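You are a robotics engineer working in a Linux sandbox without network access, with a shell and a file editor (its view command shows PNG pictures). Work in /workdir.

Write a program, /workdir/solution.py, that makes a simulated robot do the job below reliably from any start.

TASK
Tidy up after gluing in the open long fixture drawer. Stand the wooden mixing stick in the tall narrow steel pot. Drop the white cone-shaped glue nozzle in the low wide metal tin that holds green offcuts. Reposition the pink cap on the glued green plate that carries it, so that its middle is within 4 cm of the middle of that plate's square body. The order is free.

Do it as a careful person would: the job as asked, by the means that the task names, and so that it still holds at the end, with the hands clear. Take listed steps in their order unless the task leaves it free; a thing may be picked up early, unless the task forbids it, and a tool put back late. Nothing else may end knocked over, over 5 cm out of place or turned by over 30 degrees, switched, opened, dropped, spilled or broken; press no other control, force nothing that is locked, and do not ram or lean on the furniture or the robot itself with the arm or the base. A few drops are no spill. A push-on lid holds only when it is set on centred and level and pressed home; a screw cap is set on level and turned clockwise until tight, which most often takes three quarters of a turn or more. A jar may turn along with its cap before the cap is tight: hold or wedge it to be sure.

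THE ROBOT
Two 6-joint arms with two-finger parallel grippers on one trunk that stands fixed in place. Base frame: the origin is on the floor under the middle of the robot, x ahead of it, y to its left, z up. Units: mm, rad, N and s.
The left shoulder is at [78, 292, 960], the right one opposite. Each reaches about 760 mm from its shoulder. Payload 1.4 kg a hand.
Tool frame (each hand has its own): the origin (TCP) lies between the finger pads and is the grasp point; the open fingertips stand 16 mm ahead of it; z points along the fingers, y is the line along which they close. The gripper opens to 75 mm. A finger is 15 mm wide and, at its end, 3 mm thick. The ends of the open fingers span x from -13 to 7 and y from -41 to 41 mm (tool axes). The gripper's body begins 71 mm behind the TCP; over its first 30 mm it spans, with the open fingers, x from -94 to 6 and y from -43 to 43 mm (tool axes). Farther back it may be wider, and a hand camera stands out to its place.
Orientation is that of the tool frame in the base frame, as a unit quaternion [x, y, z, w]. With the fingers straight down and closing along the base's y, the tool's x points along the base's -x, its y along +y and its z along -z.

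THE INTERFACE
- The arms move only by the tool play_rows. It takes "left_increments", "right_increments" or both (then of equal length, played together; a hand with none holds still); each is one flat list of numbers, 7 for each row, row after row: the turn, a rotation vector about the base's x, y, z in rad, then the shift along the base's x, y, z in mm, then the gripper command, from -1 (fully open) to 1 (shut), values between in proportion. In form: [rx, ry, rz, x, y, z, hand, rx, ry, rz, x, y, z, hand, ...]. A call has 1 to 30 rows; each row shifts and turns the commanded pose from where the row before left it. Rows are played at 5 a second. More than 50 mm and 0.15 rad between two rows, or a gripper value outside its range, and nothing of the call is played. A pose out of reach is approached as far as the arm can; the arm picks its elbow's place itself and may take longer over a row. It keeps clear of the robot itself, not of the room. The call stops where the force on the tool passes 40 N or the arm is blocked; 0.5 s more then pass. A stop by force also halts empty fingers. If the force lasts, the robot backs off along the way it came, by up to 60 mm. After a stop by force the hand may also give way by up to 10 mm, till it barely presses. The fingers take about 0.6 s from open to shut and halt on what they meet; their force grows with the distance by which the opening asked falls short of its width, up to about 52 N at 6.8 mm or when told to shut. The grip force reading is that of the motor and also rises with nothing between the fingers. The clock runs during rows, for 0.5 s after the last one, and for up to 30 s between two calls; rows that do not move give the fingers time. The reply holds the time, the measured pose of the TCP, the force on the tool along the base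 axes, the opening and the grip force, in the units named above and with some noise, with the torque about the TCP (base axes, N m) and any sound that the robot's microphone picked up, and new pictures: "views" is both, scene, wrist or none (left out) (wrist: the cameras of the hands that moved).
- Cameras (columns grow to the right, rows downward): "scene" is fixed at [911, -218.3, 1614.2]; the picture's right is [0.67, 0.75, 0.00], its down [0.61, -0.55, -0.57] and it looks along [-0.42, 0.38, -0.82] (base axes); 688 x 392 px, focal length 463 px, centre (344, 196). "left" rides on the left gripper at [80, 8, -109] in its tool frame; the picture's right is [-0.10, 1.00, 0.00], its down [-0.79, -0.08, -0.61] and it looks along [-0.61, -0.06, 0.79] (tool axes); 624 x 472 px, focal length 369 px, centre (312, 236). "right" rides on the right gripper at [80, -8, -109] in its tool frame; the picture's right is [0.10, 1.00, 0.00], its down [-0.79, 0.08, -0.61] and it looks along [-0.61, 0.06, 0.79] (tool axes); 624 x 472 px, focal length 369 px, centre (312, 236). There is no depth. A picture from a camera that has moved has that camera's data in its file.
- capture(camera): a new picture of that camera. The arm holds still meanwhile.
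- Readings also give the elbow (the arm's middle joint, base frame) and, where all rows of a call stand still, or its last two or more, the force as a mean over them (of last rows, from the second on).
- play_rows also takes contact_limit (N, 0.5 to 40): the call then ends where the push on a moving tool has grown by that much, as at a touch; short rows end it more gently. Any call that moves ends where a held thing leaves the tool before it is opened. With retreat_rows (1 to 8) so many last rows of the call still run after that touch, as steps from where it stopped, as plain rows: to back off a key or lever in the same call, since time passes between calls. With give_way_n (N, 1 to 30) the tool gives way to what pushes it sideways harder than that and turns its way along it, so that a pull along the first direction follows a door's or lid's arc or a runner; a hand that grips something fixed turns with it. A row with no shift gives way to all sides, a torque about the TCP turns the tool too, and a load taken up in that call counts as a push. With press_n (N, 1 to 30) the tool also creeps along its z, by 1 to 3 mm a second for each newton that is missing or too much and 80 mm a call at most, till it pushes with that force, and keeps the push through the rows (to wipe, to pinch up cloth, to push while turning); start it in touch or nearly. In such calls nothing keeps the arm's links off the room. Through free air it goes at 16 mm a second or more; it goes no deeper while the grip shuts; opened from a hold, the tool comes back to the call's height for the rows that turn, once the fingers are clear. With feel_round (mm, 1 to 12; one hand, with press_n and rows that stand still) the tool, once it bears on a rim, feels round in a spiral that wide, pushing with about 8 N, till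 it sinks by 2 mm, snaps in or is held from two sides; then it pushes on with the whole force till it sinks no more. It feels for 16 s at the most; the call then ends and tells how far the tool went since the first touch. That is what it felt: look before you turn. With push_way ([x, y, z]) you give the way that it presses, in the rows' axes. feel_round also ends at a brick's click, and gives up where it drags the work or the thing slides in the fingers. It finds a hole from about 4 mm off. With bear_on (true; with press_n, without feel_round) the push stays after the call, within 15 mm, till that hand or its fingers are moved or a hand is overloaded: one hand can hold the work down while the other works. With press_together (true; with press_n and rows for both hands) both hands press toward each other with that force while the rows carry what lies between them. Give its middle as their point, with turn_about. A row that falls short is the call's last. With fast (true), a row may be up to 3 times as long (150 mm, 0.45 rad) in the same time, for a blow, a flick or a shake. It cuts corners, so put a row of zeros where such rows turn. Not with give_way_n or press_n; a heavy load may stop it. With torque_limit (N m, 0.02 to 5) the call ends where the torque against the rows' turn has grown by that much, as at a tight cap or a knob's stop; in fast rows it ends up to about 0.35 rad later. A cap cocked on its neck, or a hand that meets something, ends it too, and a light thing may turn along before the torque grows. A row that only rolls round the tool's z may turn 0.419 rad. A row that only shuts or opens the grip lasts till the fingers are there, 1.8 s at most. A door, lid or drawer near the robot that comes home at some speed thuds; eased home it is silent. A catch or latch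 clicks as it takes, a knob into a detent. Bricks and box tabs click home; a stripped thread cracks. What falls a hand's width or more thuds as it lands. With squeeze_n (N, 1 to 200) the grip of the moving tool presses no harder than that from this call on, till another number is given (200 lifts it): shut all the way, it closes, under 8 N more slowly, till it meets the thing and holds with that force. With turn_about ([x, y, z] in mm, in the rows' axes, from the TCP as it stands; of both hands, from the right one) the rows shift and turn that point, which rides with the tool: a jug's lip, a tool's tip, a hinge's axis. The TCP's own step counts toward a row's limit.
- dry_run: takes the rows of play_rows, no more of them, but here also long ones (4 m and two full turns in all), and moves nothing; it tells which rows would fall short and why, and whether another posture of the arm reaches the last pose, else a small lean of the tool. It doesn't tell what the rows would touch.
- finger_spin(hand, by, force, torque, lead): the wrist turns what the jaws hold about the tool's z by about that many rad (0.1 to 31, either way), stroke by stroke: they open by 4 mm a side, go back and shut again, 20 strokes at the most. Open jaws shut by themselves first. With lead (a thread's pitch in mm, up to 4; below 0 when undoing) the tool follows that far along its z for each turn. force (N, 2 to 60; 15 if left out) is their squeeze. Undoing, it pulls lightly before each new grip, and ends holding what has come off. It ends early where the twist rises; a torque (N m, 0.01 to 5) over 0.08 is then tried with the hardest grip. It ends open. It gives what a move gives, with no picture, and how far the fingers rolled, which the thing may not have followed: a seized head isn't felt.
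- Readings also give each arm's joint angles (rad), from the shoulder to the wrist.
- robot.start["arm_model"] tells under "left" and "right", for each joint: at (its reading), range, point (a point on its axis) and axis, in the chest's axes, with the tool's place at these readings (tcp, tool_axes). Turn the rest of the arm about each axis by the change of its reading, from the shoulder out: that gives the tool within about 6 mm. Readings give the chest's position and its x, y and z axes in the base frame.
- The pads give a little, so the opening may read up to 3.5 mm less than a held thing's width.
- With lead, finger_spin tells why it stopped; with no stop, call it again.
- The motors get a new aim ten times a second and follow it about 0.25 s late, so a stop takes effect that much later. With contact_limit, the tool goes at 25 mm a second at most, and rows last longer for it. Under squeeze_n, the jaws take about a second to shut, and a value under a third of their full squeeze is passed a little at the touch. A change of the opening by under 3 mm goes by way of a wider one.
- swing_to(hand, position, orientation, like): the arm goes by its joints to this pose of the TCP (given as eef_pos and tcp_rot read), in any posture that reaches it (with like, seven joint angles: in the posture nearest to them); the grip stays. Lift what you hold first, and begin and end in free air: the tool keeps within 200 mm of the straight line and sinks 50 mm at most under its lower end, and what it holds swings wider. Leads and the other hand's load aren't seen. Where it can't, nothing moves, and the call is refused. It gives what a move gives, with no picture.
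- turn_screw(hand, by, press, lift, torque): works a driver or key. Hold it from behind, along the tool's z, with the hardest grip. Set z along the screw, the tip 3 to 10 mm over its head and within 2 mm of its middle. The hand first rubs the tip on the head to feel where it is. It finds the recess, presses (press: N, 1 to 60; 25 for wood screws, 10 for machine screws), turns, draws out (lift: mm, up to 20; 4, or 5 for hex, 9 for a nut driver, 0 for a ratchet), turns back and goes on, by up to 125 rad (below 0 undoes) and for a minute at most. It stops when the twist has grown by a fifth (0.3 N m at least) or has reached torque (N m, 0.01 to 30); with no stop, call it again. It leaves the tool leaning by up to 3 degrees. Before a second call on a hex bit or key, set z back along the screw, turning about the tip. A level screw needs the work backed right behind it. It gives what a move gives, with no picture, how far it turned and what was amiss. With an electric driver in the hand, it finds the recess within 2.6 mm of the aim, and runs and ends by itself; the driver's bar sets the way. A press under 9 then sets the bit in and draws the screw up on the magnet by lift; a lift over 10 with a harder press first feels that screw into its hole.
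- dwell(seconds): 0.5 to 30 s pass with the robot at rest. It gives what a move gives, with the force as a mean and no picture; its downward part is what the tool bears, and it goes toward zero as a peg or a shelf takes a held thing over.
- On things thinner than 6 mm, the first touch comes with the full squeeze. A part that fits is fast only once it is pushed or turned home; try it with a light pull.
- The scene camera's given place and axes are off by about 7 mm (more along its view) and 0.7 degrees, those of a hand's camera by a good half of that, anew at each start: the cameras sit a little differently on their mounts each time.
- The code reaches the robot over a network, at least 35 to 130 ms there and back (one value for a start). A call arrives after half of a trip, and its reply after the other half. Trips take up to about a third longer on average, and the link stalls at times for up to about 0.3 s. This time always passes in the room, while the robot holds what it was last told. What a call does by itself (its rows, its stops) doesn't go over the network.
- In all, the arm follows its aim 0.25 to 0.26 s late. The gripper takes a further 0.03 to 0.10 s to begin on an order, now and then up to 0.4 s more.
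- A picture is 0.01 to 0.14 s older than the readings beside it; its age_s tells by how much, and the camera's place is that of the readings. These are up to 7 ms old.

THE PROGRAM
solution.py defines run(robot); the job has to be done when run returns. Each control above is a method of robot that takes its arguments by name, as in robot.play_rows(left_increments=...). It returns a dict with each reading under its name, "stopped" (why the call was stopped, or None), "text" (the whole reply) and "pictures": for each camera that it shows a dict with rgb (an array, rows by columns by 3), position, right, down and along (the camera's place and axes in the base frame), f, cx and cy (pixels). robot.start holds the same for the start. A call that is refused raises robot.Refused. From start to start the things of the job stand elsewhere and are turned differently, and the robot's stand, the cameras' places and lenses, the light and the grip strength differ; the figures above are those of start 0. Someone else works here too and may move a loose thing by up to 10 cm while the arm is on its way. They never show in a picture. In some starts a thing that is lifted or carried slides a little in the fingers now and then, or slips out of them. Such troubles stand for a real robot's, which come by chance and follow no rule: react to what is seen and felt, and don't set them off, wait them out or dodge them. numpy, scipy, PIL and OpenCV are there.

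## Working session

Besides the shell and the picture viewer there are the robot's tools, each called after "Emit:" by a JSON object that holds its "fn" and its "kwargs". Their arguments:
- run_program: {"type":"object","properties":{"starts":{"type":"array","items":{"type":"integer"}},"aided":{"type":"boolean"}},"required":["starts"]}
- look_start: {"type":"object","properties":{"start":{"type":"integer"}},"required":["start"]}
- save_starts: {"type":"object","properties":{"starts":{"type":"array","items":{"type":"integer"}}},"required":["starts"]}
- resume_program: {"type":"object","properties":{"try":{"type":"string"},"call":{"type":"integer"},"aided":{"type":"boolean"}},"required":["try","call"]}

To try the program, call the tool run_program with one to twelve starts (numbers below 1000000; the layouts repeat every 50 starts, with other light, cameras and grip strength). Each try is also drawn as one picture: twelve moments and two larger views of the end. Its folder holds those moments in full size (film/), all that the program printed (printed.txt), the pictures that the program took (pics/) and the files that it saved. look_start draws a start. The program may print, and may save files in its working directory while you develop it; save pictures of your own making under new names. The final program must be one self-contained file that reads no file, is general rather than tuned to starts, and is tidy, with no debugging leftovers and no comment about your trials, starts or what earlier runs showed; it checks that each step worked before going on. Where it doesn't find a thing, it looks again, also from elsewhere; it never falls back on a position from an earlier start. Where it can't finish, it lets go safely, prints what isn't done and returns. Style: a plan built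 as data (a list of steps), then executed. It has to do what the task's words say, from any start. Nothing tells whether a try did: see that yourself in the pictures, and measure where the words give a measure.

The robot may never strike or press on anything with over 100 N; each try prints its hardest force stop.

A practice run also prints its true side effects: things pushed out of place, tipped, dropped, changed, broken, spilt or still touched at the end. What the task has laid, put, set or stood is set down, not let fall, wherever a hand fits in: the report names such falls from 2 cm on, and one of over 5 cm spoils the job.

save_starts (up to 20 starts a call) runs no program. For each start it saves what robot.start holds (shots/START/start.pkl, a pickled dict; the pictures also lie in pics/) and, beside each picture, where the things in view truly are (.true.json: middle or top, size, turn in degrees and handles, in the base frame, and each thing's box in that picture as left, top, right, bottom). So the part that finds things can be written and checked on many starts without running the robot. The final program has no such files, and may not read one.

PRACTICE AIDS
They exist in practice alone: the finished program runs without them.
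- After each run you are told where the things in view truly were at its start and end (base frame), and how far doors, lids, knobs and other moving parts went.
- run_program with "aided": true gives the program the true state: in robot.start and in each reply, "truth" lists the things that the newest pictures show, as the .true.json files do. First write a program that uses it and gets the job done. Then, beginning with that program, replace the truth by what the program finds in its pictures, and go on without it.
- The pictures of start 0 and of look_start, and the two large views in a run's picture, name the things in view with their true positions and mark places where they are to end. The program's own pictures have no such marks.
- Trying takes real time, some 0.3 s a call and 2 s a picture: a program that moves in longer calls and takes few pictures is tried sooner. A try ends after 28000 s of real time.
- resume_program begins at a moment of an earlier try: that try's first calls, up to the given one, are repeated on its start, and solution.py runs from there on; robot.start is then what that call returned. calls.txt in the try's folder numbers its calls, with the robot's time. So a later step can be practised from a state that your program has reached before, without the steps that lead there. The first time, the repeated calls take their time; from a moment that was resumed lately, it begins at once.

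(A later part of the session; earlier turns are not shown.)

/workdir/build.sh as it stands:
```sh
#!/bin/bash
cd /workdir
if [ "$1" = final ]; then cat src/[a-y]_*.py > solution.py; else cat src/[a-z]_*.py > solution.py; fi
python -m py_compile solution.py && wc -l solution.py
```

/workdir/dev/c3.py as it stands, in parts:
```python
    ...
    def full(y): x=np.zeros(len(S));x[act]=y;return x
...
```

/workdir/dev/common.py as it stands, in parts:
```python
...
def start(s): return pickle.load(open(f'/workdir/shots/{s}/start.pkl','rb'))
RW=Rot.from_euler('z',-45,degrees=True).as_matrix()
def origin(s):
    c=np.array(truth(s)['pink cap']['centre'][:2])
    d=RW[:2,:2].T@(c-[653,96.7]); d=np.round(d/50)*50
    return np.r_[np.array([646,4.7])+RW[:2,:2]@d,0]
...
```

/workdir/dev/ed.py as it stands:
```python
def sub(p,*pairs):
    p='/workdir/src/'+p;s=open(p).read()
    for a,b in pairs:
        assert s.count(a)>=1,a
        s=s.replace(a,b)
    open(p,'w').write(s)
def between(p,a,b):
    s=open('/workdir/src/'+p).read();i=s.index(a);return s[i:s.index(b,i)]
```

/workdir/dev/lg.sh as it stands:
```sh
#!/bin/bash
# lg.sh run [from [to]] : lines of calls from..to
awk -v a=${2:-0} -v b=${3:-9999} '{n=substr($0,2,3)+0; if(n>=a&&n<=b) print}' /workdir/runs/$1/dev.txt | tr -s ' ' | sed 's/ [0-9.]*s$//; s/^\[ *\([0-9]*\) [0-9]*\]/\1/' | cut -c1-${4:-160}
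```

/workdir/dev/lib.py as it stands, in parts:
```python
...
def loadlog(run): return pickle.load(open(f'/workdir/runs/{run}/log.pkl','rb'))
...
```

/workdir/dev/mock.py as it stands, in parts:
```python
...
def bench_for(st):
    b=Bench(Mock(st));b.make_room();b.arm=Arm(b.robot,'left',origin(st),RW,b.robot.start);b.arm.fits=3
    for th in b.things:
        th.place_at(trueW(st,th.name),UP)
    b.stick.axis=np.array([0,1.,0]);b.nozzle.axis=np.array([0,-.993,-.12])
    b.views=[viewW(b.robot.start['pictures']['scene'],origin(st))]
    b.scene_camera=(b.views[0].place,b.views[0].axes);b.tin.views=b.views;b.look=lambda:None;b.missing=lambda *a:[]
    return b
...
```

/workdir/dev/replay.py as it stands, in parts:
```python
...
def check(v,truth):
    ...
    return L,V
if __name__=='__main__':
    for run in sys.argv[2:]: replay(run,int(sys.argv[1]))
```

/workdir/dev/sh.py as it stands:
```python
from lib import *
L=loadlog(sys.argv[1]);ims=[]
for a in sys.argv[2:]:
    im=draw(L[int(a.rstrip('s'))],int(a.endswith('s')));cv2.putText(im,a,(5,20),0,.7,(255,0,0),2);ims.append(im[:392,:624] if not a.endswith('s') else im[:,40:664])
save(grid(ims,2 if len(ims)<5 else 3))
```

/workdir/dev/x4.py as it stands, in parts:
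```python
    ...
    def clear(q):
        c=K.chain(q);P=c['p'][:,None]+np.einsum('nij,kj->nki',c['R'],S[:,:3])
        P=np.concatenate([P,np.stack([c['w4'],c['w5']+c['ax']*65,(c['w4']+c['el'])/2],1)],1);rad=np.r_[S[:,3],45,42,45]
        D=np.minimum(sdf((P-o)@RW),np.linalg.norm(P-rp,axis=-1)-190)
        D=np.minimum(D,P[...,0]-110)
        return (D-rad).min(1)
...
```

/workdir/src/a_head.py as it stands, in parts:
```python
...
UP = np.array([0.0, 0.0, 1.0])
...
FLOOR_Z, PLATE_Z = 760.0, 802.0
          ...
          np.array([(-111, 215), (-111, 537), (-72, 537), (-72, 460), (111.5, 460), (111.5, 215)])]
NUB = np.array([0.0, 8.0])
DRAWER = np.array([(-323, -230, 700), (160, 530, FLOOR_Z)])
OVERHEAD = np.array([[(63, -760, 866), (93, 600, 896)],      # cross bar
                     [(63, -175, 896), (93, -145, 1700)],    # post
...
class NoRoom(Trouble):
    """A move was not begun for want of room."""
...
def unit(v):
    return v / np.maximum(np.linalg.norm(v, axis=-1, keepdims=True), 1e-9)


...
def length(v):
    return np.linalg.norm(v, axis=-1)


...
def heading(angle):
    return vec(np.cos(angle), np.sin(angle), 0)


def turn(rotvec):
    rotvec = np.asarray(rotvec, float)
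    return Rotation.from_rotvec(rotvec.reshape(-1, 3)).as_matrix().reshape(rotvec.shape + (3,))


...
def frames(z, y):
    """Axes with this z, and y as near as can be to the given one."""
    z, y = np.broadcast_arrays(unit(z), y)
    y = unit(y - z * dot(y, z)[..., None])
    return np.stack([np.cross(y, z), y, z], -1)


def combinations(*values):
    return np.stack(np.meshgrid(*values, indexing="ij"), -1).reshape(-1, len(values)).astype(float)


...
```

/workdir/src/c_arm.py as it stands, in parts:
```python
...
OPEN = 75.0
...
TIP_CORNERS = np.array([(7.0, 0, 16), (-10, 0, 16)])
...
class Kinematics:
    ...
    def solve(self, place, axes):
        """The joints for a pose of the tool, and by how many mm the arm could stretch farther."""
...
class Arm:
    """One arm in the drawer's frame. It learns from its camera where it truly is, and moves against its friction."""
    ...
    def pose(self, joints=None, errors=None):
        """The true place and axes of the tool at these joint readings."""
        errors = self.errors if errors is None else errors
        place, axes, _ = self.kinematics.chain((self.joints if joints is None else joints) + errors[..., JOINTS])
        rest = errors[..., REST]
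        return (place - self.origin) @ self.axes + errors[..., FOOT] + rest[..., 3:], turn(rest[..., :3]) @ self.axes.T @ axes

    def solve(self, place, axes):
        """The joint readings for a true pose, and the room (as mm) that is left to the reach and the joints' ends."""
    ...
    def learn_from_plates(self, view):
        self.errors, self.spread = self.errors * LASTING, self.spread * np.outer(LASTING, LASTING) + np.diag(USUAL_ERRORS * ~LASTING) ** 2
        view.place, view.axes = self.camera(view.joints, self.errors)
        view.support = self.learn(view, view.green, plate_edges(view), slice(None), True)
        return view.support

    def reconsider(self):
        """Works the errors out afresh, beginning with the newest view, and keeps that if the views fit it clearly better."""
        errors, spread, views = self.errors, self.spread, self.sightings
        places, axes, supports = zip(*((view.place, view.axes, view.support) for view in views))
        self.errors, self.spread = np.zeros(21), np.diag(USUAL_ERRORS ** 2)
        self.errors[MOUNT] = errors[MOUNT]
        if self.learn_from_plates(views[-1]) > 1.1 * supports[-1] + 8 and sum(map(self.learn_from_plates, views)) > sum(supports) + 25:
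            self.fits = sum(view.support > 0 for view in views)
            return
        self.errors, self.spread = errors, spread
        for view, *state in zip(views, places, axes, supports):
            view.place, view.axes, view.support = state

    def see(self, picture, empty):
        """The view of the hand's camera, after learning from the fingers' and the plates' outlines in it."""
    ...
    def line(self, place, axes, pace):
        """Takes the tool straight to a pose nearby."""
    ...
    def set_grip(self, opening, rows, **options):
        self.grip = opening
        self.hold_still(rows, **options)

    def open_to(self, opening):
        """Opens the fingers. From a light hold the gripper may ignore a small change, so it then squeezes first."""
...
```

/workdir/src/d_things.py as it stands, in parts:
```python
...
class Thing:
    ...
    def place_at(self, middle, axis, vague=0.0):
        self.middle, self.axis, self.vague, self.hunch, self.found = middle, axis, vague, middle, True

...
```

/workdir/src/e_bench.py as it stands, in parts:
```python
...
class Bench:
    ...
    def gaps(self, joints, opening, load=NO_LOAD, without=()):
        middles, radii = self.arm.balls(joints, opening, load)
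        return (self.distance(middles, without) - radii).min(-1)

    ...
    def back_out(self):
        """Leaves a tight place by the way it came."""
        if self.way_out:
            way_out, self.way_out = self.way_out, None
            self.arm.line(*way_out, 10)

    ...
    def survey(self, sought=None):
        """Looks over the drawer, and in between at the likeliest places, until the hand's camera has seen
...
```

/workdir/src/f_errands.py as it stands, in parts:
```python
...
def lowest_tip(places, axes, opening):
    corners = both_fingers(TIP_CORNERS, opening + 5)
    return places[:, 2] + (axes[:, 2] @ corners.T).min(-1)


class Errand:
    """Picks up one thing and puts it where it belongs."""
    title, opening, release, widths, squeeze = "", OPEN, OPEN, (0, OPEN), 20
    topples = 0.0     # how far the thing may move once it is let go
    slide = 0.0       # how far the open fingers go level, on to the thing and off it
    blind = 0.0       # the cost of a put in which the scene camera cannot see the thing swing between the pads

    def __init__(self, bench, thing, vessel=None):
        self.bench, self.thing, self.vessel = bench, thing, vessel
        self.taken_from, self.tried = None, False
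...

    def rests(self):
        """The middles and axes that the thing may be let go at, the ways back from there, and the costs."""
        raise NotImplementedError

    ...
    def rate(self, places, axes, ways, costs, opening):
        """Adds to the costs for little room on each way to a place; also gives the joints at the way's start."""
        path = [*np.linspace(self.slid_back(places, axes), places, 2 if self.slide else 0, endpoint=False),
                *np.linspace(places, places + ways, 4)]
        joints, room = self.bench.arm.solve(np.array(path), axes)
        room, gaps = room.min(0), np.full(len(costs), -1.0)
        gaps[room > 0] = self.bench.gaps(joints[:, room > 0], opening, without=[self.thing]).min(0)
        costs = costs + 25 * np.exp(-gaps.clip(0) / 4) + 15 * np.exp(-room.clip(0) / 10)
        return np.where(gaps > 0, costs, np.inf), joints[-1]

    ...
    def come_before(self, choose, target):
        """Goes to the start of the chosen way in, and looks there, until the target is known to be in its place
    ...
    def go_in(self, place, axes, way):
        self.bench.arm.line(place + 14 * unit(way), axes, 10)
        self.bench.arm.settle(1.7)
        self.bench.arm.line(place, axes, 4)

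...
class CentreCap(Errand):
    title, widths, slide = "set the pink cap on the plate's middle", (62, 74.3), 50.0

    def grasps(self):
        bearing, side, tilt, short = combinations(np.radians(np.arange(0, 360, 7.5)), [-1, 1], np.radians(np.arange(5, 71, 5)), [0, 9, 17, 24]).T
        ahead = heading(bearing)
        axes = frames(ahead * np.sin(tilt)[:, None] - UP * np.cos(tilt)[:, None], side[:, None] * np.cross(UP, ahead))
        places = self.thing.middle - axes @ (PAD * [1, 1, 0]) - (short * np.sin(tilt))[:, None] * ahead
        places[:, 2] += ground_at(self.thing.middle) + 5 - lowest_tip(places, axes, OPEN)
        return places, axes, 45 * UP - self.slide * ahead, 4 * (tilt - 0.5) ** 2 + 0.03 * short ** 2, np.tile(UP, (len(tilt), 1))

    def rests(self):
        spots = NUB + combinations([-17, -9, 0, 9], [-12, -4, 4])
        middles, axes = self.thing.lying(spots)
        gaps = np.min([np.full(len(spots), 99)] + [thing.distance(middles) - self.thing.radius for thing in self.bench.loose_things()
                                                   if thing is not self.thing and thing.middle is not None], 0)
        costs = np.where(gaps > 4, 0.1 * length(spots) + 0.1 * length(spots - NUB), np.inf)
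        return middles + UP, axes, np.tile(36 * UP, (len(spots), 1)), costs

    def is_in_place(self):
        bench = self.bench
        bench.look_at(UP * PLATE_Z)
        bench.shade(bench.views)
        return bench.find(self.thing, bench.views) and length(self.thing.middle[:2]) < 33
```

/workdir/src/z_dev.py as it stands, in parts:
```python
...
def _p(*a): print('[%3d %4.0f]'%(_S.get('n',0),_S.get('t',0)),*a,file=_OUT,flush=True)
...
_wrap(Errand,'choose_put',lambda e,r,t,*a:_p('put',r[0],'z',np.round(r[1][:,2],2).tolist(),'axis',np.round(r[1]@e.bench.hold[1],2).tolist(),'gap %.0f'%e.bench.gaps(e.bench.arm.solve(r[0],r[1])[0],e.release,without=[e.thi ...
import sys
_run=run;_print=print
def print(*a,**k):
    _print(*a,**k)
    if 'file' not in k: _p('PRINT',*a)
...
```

```bash
cd /workdir/dev; export OMP_NUM_THREADS=1; cat > rp.py <<'P'
from lib import *
from replay import check
def replay(run,upto=99,frm=0):
    st=int(run.split('start')[1]);S=start(st);L=loadlog(run)
    class R: start=S
    arm=Arm(R,'left',origin(st),RW,S);txt=[];ev=[]
    f=arm.learn_from_plates
    def g(v): r=f(v);ev.append(int(r));return r
    arm.learn_from_plates=g
    for i,e in enumerate(L[:upto]):
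        t=e['views'][0];pic=dict(rgb=cv2.imdecode(t[0],1),f=t[1],cx=t[2][0],cy=t[2][1])
        arm.joints,arm.opening=e['joints'],e['opening'];p0=arm.pose()[0];ev.clear();old=[int(v.support) for v in sorted(arm.sightings,key=lambda v:v.support)[-4:]];f0=arm.fits
        v=arm.see(pic,not e['held'])
        if i>=frm: txt.append('%d %s%s d%.0f %s'%(i,ev,'old%s%s'%(old,' RESET' if arm.fits<=f0 and v.support else '') if len(ev)>2 else '',length(arm.pose()[0]-p0),check(v,e['truth'])))
    print(run,' | '.join(txt).replace(', ',','));return arm,L
if __name__=='__main__':
    for run in sys.argv[3:]: replay(run,int(sys.argv[2]),int(sys.argv[1]))
P
python rp.py 0 18 027_start187; python rp.py 15 21 020_start27; python rp.py 6 12 022_start31
```

```text
027_start187 0 [131,129] d4 c1 s3 | 1 [179,180] d5 c2 | 2 [50,61] d2 c1 | 3 [69,69] d2 c1 | 4 [76,76] d3 t1 | 5 [73,79] d5 s6 p1 | 6 [62,71] d5 t1 | 7 [56,56] d4 s8 p2 | 8 [46,0] d2 c2 t1 | 9 [69,80] d2  | 10 [90,88] d3 t5 | 11 [119,136] d2 c4 | 12 [45,46] d4  | 13 [31,59,85,126,128,181,58]old[90,119,131,179] RESET d11 c8? | 14 [38,0] d6 s3 p2 | 15 [0,0] d1  | 16 [112,114] d4 c1 p1 | 17 [63,62] d4 
020_start27 15 [90,89] d3  | 16 [113,112] d1  | 17 [48,53] d0 s10 | 18 [0,55,120,140,142,177,49]old[120,140,141,177] RESET d2 s11 | 19 [71,73] d2  | 20 [54,56] d2 s10
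022_start31 6 [28,0] d2 c2 t1 | 7 [71,71] d1 c2 t4 | 8 [178,180] d1 c3 | 9 [44,59,105,110,176,181,64]old[94,109,175,178] RESET d6  | 10 [72,0] d3  | 11 [86,87] d5 s1
```

```bash
cd /workdir/dev; export OMP_NUM_THREADS=1 OPENBLAS_NUM_THREADS=1; R=$(ls ../runs | grep -E "^0(1[1-9]|2[0-36])_start" | while read r; do [ -f ../runs/$r/log.pkl ] && [ $(stat -c %s ../runs/$r/log.pkl) -gt 100000 ] && echo $r; done); n=$(echo $R | wc -w); (python rp.py 0 6 $(echo $R | cut -d' ' -f1-$((n/2))) > m1.txt 2>&1 & python rp.py 0 6 $(echo $R | cut -d' ' -f$((n/2+1))-) > m2.txt 2>&1; wait); cat m1.txt m2.txt | wc -l; cat m1.txt m2.txt | awk -F'|' '{for(i=1;i<=NF;i++) if($i~/old/) print substr($1,1,12),$i}' | cut -c1-130 | head -40
```

```text
57
011_start3 0  3 [74,92,61,94,109,92]old[62,95,110] d4  
011_start3 0  4 [78,100,63,80,99,107,83]old[62,74,95,110] d5 c8
```

```bash
cd /workdir/dev; export OMP_NUM_THREADS=1 OPENBLAS_NUM_THREADS=1; python - <<'P'
from ed import *
sub('c_arm.py',
("""        if self.learn_from_plates(views[-1]) > 1.1 * supports[-1] + 8 and sum(map(self.learn_from_plates, views)) > sum(supports) + 25:
""","""        if (self.learn_from_plates(views[-1]) > 1.1 * supports[-1] + 8
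                and sum(map(self.learn_from_plates, views)) > 1.15 * sum(supports) + 15):
"""))
P
python rp.py 12 18 027_start187; cat > dragmap.py <<'P'
from mock import *
rows={}
for st in map(int,sys.argv[1:]):
    b=bench_for(st);e=CentreCap(b,b.cap)
    for y in (86,66,46,6):
        o=''
        for x in (-10,5,20,35,50,65):
            b.cap.place_at(np.array([x,y,815.]),UP)
            bearing,roll,tilt=combinations(np.radians(np.arange(-30,91,10)),np.radians(np.arange(0,360,15)),np.radians(np.arange(30,81,5))).T
            ahead=heading(bearing);z=ahead*np.sin(tilt)[:,None]-UP*np.cos(tilt)[:,None]
            axes=frames(z,np.cross(UP,ahead))@turn(UP*roll[:,None])
            places=b.cap.middle-16*ahead-axes@np.array([-1.5,0,16]);places[:,2]+=828-lowest_tip(places,axes,0)
            q,room=b.arm.solve(np.array([places,places+15*UP]),axes);room=room.min(0);g=b.gaps(q,0,without=[b.cap]).min(0);s=np.minimum(g,room);k=s.argmax()
            o+='%4d'%s[k]+('(%d,%d)'%(np.degrees(tilt[k]),np.degrees(roll[k])) if x==20 and y==66 else '')
        rows.setdefault(y,[]).append(o+'   ')
for k,v in rows.items(): print(str(k).rjust(4),*v)
P
python dragmap.py 1 3 5
```

```text
027_start187 12 [45,46] d4  | 13 [31,59,85,126,128,181,58]old[90,119,131,179] d2 c1 | 14 [40,0] d1 p2 | 15 [0,0] d1  | 16 [109,112] d2 c2 p1 | 17 [61,61] d2 
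  86   29  24  17   8  -3 -17      32  30  29  21  13   2      33  31  31  29  27  19   
  66   30  29  22(70,75)  14   4  -8      32  31  29(65,75)  24  17   7      34  33  31(55,75)  30  29  22   
  46   31  30  26  17   9  -1      33  32  30  27  21  12      34  33  33  31  30  24   
   6   33  32  30  23  17  10      34  33  31  30  24  19      35  34  34  32  31  24   
```

```bash
cd /workdir/dev; export OMP_NUM_THREADS=1 OPENBLAS_NUM_THREADS=1; python - <<'P'
from ed import *
sub('f_errands.py',
("""    def rests(self):
        spots = NUB""","""    def best_pull(self, stay):
        \"\"\"The tool's pose with the shut fingertips bearing on the cap's top, the way back, and the way to pull.\"\"\"
        bearing, roll, tilt = combinations(np.radians(np.arange(0, 360, 10)), np.radians(np.arange(0, 360, 15)),
                                           np.radians(np.arange(30, 76, 5))).T
        axes = slanted(bearing, tilt, 1) @ turn(UP * roll[:, None])
        pull = (EASY_SPOT - self.thing.middle) * [1, 1, 0]
        places = self.thing.middle + 10 * unit(pull) - axes @ TIP_CORNERS.mean(0)
        places[:, 2] += self.thing.top - lowest_tip(places, axes, 0)
        ways = 30 * UP - 40 * heading(bearing)
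        costs, before = self.rate(places, axes, ways, 0, 0)
        costs += (40 if stay else 1) * length(before - self.bench.arm.wanted)
        best = costs.argmin()
        if costs[best] == np.inf:
            raise NoRoom("the pink cap is out of reach")
        return places[best], axes[best], ways[best], pull

    def pull_nearer(self):
        \"\"\"Slides a cap that lies too far in to be gripped back along the plate.\"\"\"
        bench, arm = self.bench, self.bench.arm
        arm.set_grip(0, 4, squeeze_n=self.squeeze)
        place, axes, way, pull = self.come_before(self.best_pull, self.thing)
        self.go_in(place - 5 * UP, axes, 35 * UP)
        bench.way_out = place + pull + 35 * UP, axes
        arm.line(place + pull - 5 * UP, axes, 5)
        bench.back_out()
        arm.open_to(OPEN)
        bench.survey([self.thing])

    def pick_up(self):
        try:
            super().pick_up()
        except NoRoom:
            if self.bench.held or self.thing.middle[0] < EASY_SPOT[0] + 15 or length(self.thing.middle[:2]) < self.near:
                raise
            self.pull_nearer()
            super().pick_up()

    def rests(self):
        spots = NUB"""),
("""        ahead = heading(bearing)
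        axes = frames(ahead * np.sin(tilt)[:, None] - UP * np.cos(tilt)[:, None], side[:, None] * np.cross(UP, ahead))
""","""        ahead, axes = heading(bearing), slanted(bearing, tilt, side[:, None])
"""),
("""class Errand:
""","""def slanted(bearing, tilt, side):
    \"\"\"The axes of a tool that points down and toward the bearing, and closes level.\"\"\"
    ahead = heading(bearing)
    return frames(ahead * np.sin(tilt)[:, None] - UP * np.cos(tilt)[:, None], side * np.cross(UP, ahead))


class Errand:
"""),
("""(62, 74.3), 50.0
""","""(62, 74.3), 50.0
    near = 33.0   # from the plate's middle: the 40 mm that are asked, less the doubt of the measure
"""),
("length(self.thing.middle[:2]) < 33","length(self.thing.middle[:2]) < self.near"),
("        costs = costs + 25 * np.exp(-gaps","        costs = costs + 25 * np.exp(-gaps"),
("room.min(0), np.full(len(costs), -1.0)","room.min(0), np.full(len(places), -1.0)"),
)
sub('a_head.py',("NUB = np.array([0.0, 8.0])\n","NUB = np.array([0.0, 8.0])\nEASY_SPOT = np.array([-45.0, 62.0, PLATE_Z])   # clear of the nub and of the cross bar\n"))
sub('z_dev.py',("import sys\n","import sys\n_wrap(CentreCap,'best_pull',lambda e,r,t,*a:_p('pull',r[0],np.round(r[1][:,2],2).tolist(),np.round(r[1][:,1],2).tolist(),r[3]))\n"))
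P
cd ..; ./build.sh
```

```text
1577 solution.py
```

Emit:
{"fn": "run_program", "kwargs": {"starts": [151], "aided": true}}

```text
start 151: the program ran to its end; ended at 460 s after 153 calls; force stops 0; side effects: none; picture: runs/029_start151/film.png
truly, at the start (base frame, mm): mixing stick middle [588.0, -15.0, 808.0], turned -45.0 degrees; stick pot middle [489.0, 0.0, 797.0], turned -139.0 degrees; glue nozzle middle [551.0, 125.0, 767.0], turned -45.0 degrees; scrap tin middle [734.0, 338.0, 785.0], turned -35.0 degrees; pink cap middle [724.0, 97.0, 815.0], turned -45.0 degrees; glued right-hand green plate middle [689.0, -23.0, 805.0], turned -45.0 degrees; rubber stamp middle [265.0, -640.0, 799.0], turned -40.0 degrees; short fixture drawer middle [591.0, -533.0, 750.0], slid to 0.0 (shut 0.0, open 420.0)
truly, at the end (base frame, mm): mixing stick middle [472.0, -2.0, 831.0], turned 1.0 degrees; stick pot middle [489.0, 0.0, 797.0], turned -139.0 degrees; glue nozzle middle [636.0, 127.0, 767.0], turned -76.0 degrees; scrap tin middle [734.0, 338.0, 785.0], turned -35.0 degrees; pink cap middle [714.0, 16.0, 815.0], turned -48.0 degrees; glued right-hand green plate middle [690.0, -23.0, 805.0], turned -45.0 degrees; long fixture drawer middle [733.0, 208.0, 752.0], slid to 419.9 (shut 0.0, open 420.0); sprue offcut middle [718.0, 330.0, 779.0], turned -35.0 degrees; sprue offcut middle [749.0, 328.0, 779.0], turned -35.0 degrees; sprue offcut middle [735.0, 356.0, 779.0], turned -35.0 degrees; rubber stamp middle [265.0, -640.0, 799.0], turned -40.0 degrees; short fixture drawer middle [591.0, -533.0, 750.0], slid to 0.0 (shut 0.0, open 420.0); glued left-hand green plate middle [984.0, 271.0, 805.0], turned -45.0 degrees
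truly, parts that move: short fixture drawer slides from 0 (shut) to 420 (open) mm: 0 at the start, 0 to 0 on the way, 0 at the end; long fixture drawer slides from 0 (shut) to 420 (open) mm: 420 at the start, 419.9 to 420 on the way, 419.9 at the end
drop the glue nozzle in the tin: stopped in row 9 (left hand): the held thing left the tool; the commanded pose is now the measured one
drop the glue nozzle in the tin: the glue nozzle is not in the hand
drop the glue nozzle in the tin: the glue nozzle is not in the hand
all done
```

```bash
cd /workdir; d=$(ls runs | tail -1); echo $d; dev/lg.sh $d 40 100 130 | grep -v "search_" | head -40
```

```text
029_start151
42 look 10 sup 166 fits 11 [-305 195 943]
42 is_in_vessel glue nozzle 3 0.05 err [-53.4 196.3 37.5] 64deg
45 look 11 sup 82 fits 12 [-296 169 998]
45 is_in_vessel glue nozzle 4 0.05 err [-33.7 197. 26.4] 40deg
47 look 12 sup 92 fits 13 [-247 -13 912]
50 look 13 sup 105 fits 14 [-267 158 956]
52 look 14 sup 69 fits 15 [-129 -69 875]
54 look 15 sup 185 fits 16 [-337 153 948]
54 grasp [-186.3 68.4 787.9] z [0.39, 0.35, -0.85] y [-0.91, -0.01, -0.42] hold [37.4 0. 10.2] gap 14 room 36
56 look 16 sup 134 fits 17 [-202 58 848]
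56 grasp [-188.9 67. 787.9] z [0.39, 0.35, -0.85] y [-0.91, -0.03, -0.42] hold [37.4 0. 10.2] gap 14 room 38
62 miss [ 0. -0.1 0.5 -0.8 0.2 0.2] [ 0.5 0.9 -0.6]
63 TRUE moved glue nozzle [-179.6 35.8 767. ] -> [-141.4 27.3 767. ] [-0.5 -0.9 -0.1]
63 grip 0 -> 0.0
63 PRINT drop the glue nozzle in the tin: the glue nozzle is not in the hand
68 look 17 sup 81 fits 18 [-245 178 966]
68 is_in_vessel glue nozzle 2 0.04 err [-82.3 214.4 13. ] 53deg
71 look 18 sup 126 fits 19 [-252 206 938]
71 is_in_vessel glue nozzle 3 0.06 err [-80.4 205.2 33. ] 48deg
73 look 19 sup 168 fits 20 [-352 192 949]
73 is_in_vessel glue nozzle 4 0.05 err [-77.1 206.2 29.7] 50deg
75 look 20 sup 82 fits 21 [-177 21 842]
78 look 21 sup 105 fits 22 [-271 198 946]
80 look 22 sup 49 fits 23 [-146 -123 885]
83 look 23 sup 167 fits 24 [-294 122 952]
83 grasp [-139.1 61.2 790.1] z [0.74, 0.12, -0.66] y [-0.65, 0.41, -0.64] hold [40.5 0. 9.1] gap 10 room 30
85 look 24 sup 127 fits 25 [-168 57 850]
85 grasp [-139.4 62.8 790.1] z [0.73, 0.15, -0.66] y [-0.66, 0.39, -0.64] hold [40.5 0. 9.1] gap 10 room 30
90 miss [ 0.1 0.1 -0. -0.5 0. 0.1] [1.6 0.3 0.5]
91 grip 0 -> 0.1
91 PRINT drop the glue nozzle in the tin: the glue nozzle is not in the hand
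96 look 25 sup 97 fits 26 [-238 193 924]
96 is_in_vessel glue nozzle 2 0.08 err [-70. 205.5 24.1] 49deg
96 grasp [-63.4 66.9 820.1] z [0.78, 0.45, -0.42] y [-0.5, 0.87, 0.0] hold [ 4.3 -0. 2.9] gap 12 room 24
98 look 26 sup 109 fits 27 [-108 44 864]
98 grasp [-61.7 67.8 820.1] z [0.78, 0.45, -0.42] y [-0.5, 0.87, 0.0] hold [ 4.3 -0. 2.9] gap 12 room 21
```

```bash
cd /workdir; dev/lg.sh 029_start151 20 91 120 | grep -E "nozzle|grip|REPLY" | grep -v is_in_vessel | cut -c1-110; cd dev; export OMP_NUM_THREADS=1; python sh.py 029_start151 12 16 24 25
```

```text
23 search_nearby glue nozzle 2 0.38 err [-0.9 0.7 -0.2] 3deg
30 grip 0 -> 19.9
33 REPLY stopped in row 9 (left hand): the held thing left the tool; the commanded pose is now the measured on
33 PRINT drop the glue nozzle in the tin: stopped in row 9 (left hand): the held thing left the tool; the comm
47 search_over glue nozzle 2 0.36 err [ 1.8 0.3 -0.2] 23deg
50 search_over glue nozzle 3 0.33 err [ 1.6 1.1 -0.2] 23deg
56 search_nearby glue nozzle 2 0.45 err [-0.6 -0.2 -0.2] 24deg
63 TRUE moved glue nozzle [-179.6 35.8 767. ] -> [-141.4 27.3 767. ] [-0.5 -0.9 -0.1]
63 grip 0 -> 0.0
63 PRINT drop the glue nozzle in the tin: the glue nozzle is not in the hand
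75 search_over glue nozzle 2 0.55 err [-1. -0.2 -0.2] 3deg
78 search_over glue nozzle 3 0.57 err [-0.7 -0.4 -0.2] 2deg
85 search_nearby glue nozzle 2 0.45 err [ 0.2 1.2 -0.2] 1deg
91 grip 0 -> 0.1
91 PRINT drop the glue nozzle in the tin: the glue nozzle is not in the hand
```

View /workdir/dev/a.png

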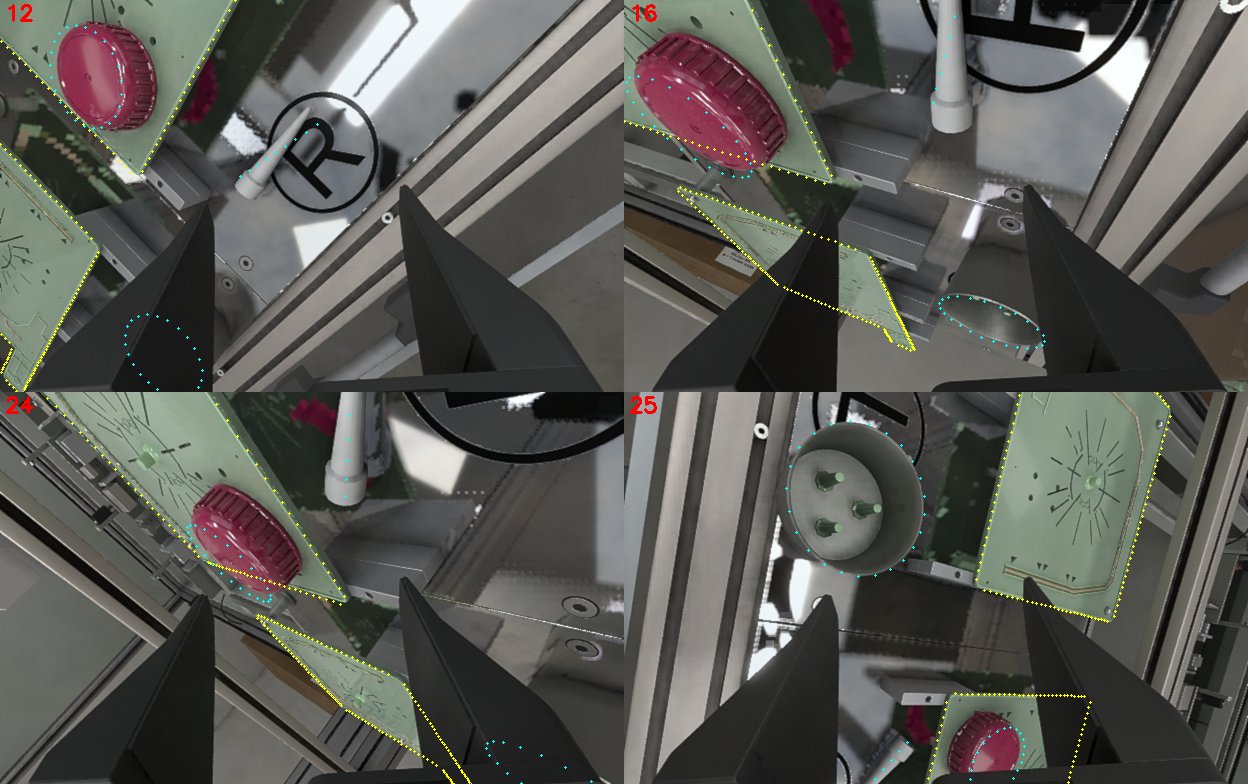

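```bash
cd /workdir && wc -l src/*.py && cat src/a_head.py src/g_plan.py
```

```text
  114 src/a_head.py
  229 src/b_view.py
  281 src/c_arm.py
  261 src/d_things.py
  237 src/e_bench.py
  335 src/f_errands.py
   47 src/g_plan.py
   73 src/z_dev.py
 1577 total
"""Tidies the long fixture drawer: nozzle into the tin, cap to the plate's middle, stick into the pot.

All places are in the drawer's frame: the origin lies on the room's floor under the middle of the square
body of the plate that carries the cap, x points into the machine, y along the drawer, z up (mm, rad).
"""
import itertools
from collections import namedtuple
from functools import cached_property

import cv2
import numpy as np
from scipy.ndimage import gaussian_filter1d, maximum_filter1d, minimum_filter1d, uniform_filter1d
from scipy.spatial.transform import Rotation

UP = np.array([0.0, 0.0, 1.0])

# The fixture.
FLOOR_Z, PLATE_Z = 760.0, 802.0
PLATES = [np.array([(-111, 122.5), (111.5, 122.5), (111.5, -122.5), (-72, -122.5), (-72, -200), (-111, -200)]),
          np.array([(-111, 215), (-111, 537), (-72, 537), (-72, 460), (111.5, 460), (111.5, 215)])]
NUB = np.array([0.0, 8.0])
EASY_SPOT = np.array([-45.0, 62.0, PLATE_Z])   # clear of the nub and of the cross bar
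DRAWER = np.array([(-323, -230, 700), (160, 530, FLOOR_Z)])
OVERHEAD = np.array([[(63, -760, 866), (93, 600, 896)],      # cross bar
                     [(63, -175, 896), (93, -145, 1700)],    # post
                     [(93, -40, 870), (110, 50, 940)]])      # block on the bar
BLOCKS = np.array([[(-146, y, 760), (-100, y + 24, 798)] for y in (-111, 100, 213, 424)], float)
FURNITURE = np.concatenate([OVERHEAD, BLOCKS, [
    DRAWER,
    [(-329, -238, 700), (-323, 537, 866)],                   # clear front panel
    [(-111, -122, 790), (111, 122, PLATE_Z)],                # the plates and their tabs
    [(-111, -200, 797), (-72, -122, PLATE_Z)],
    [(-111, 215, 790), (111, 537, PLATE_Z)]]])
RAIL_X = -261.0


class Trouble(Exception):
    """A step did not go as it should."""


class NoRoom(Trouble):
    """A move was not begun for want of room."""


# ---------------------------------------------------------------- geometry

def unit(v):
    return v / np.maximum(np.linalg.norm(v, axis=-1, keepdims=True), 1e-9)


def dot(a, b):
    return (a * b).sum(-1)


def length(v):
    return np.linalg.norm(v, axis=-1)


def vec(*parts):
    return np.stack(np.broadcast_arrays(*parts), -1).astype(float)


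def heading(angle):
    return vec(np.cos(angle), np.sin(angle), 0)


def turn(rotvec):
    rotvec = np.asarray(rotvec, float)
    return Rotation.from_rotvec(rotvec.reshape(-1, 3)).as_matrix().reshape(rotvec.shape + (3,))


def turn_between(first, second):
    """The rotation vector that takes the first axes to the second."""
    both = second @ np.swapaxes(first, -1, -2)
    return Rotation.from_matrix(both.reshape(-1, 3, 3)).as_rotvec().reshape(both.shape[:-1])


def apply(axes, v):
    return (axes @ np.asarray(v, float)[..., None])[..., 0]


def unapply(axes, v):
    return apply(np.swapaxes(axes, -1, -2), v)


def frames(z, y):
    """Axes with this z, and y as near as can be to the given one."""
    z, y = np.broadcast_arrays(unit(z), y)
    y = unit(y - z * dot(y, z)[..., None])
    return np.stack([np.cross(y, z), y, z], -1)


def combinations(*values):
    return np.stack(np.meshgrid(*values, indexing="ij"), -1).reshape(-1, len(values)).astype(float)


def ground_at(places):
    """The height of what lies under these places in the drawer."""
    x, y = places[..., 0], places[..., 1]
    on_body = (abs(x) < 111) & ((abs(y) < 122) | (abs(y - 337) < 122))
    on_tab = (abs(x + 91.5) < 19.5) & ((abs(y + 161) < 40) | (abs(y - 498) < 40))
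    return np.where(on_body | on_tab, PLATE_Z, FLOOR_Z)


def box_distance(points, boxes):
    nearest = np.full(points.shape[:-1], np.inf, np.float32)
    x, y, z = np.moveaxis(points, -1, 0).astype(np.float32)
    for middle, half in zip(boxes.mean(1).astype(np.float32), (np.diff(boxes, axis=1)[:, 0] / 2).astype(np.float32)):
        a, b, c = abs(x - middle[0]) - half[0], abs(y - middle[1]) - half[1], abs(z - middle[2]) - half[2]
        outside = np.sqrt(np.maximum(a, 0) ** 2 + np.maximum(b, 0) ** 2 + np.maximum(c, 0) ** 2)
        nearest = np.minimum(nearest, outside + np.minimum(np.maximum(a, np.maximum(b, c)), 0))
    return nearest


# ---------------------------------------------------------------- the plan

Step = namedtuple("Step", "title action check needed recover give_up", defaults=(False, None, None))
TRIES, ROUNDS = 4, 2


def make_plan(bench):
    errands = [DropNozzle(bench, bench.nozzle, bench.tin), CentreCap(bench, bench.cap), StandStick(bench, bench.stick, bench.pot)]
    return [Step("park the right hand", bench.make_room, bench.has_room, needed=True),
            Step("find the drawer", bench.find_drawer, lambda: bench.arm is not None, needed=True),
            Step("survey the drawer", bench.survey, lambda: bench.arm.fits >= 3, needed=True),
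            *(Step(errand.title, errand.carry_out, errand.is_done, False, errand.recover, errand.give_up) for errand in errands),
            Step("take the hand away", bench.withdraw, bench.is_clear)]


def perform(step, troubles):
    """Tries a step until its check holds, and tells whether it does."""
    def attempt(part):
        try:
            return part() if part else None
        except troubles as trouble:
            print(f"{step.title}: {trouble}")
            if part is not step.recover:
                attempt(step.recover)

    for _ in range(TRIES):
        attempt(step.action)
        if attempt(step.check):
            return True
    attempt(step.give_up)
    return False


def run(robot):
    plan = make_plan(Bench(robot))
    left = list(plan)
    for _ in range(ROUNDS):
        for step in list(left):
            if perform(step, (Trouble, robot.Refused, ValueError)):
                left.remove(step)
            elif step.needed:
                break
        if not left:
            print("all done")
            return
        left = [step for step in plan if step in left or step is plan[-1]]
    print("not done:", "; ".join(step.title for step in left[:-1]) or left[0].title)
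```

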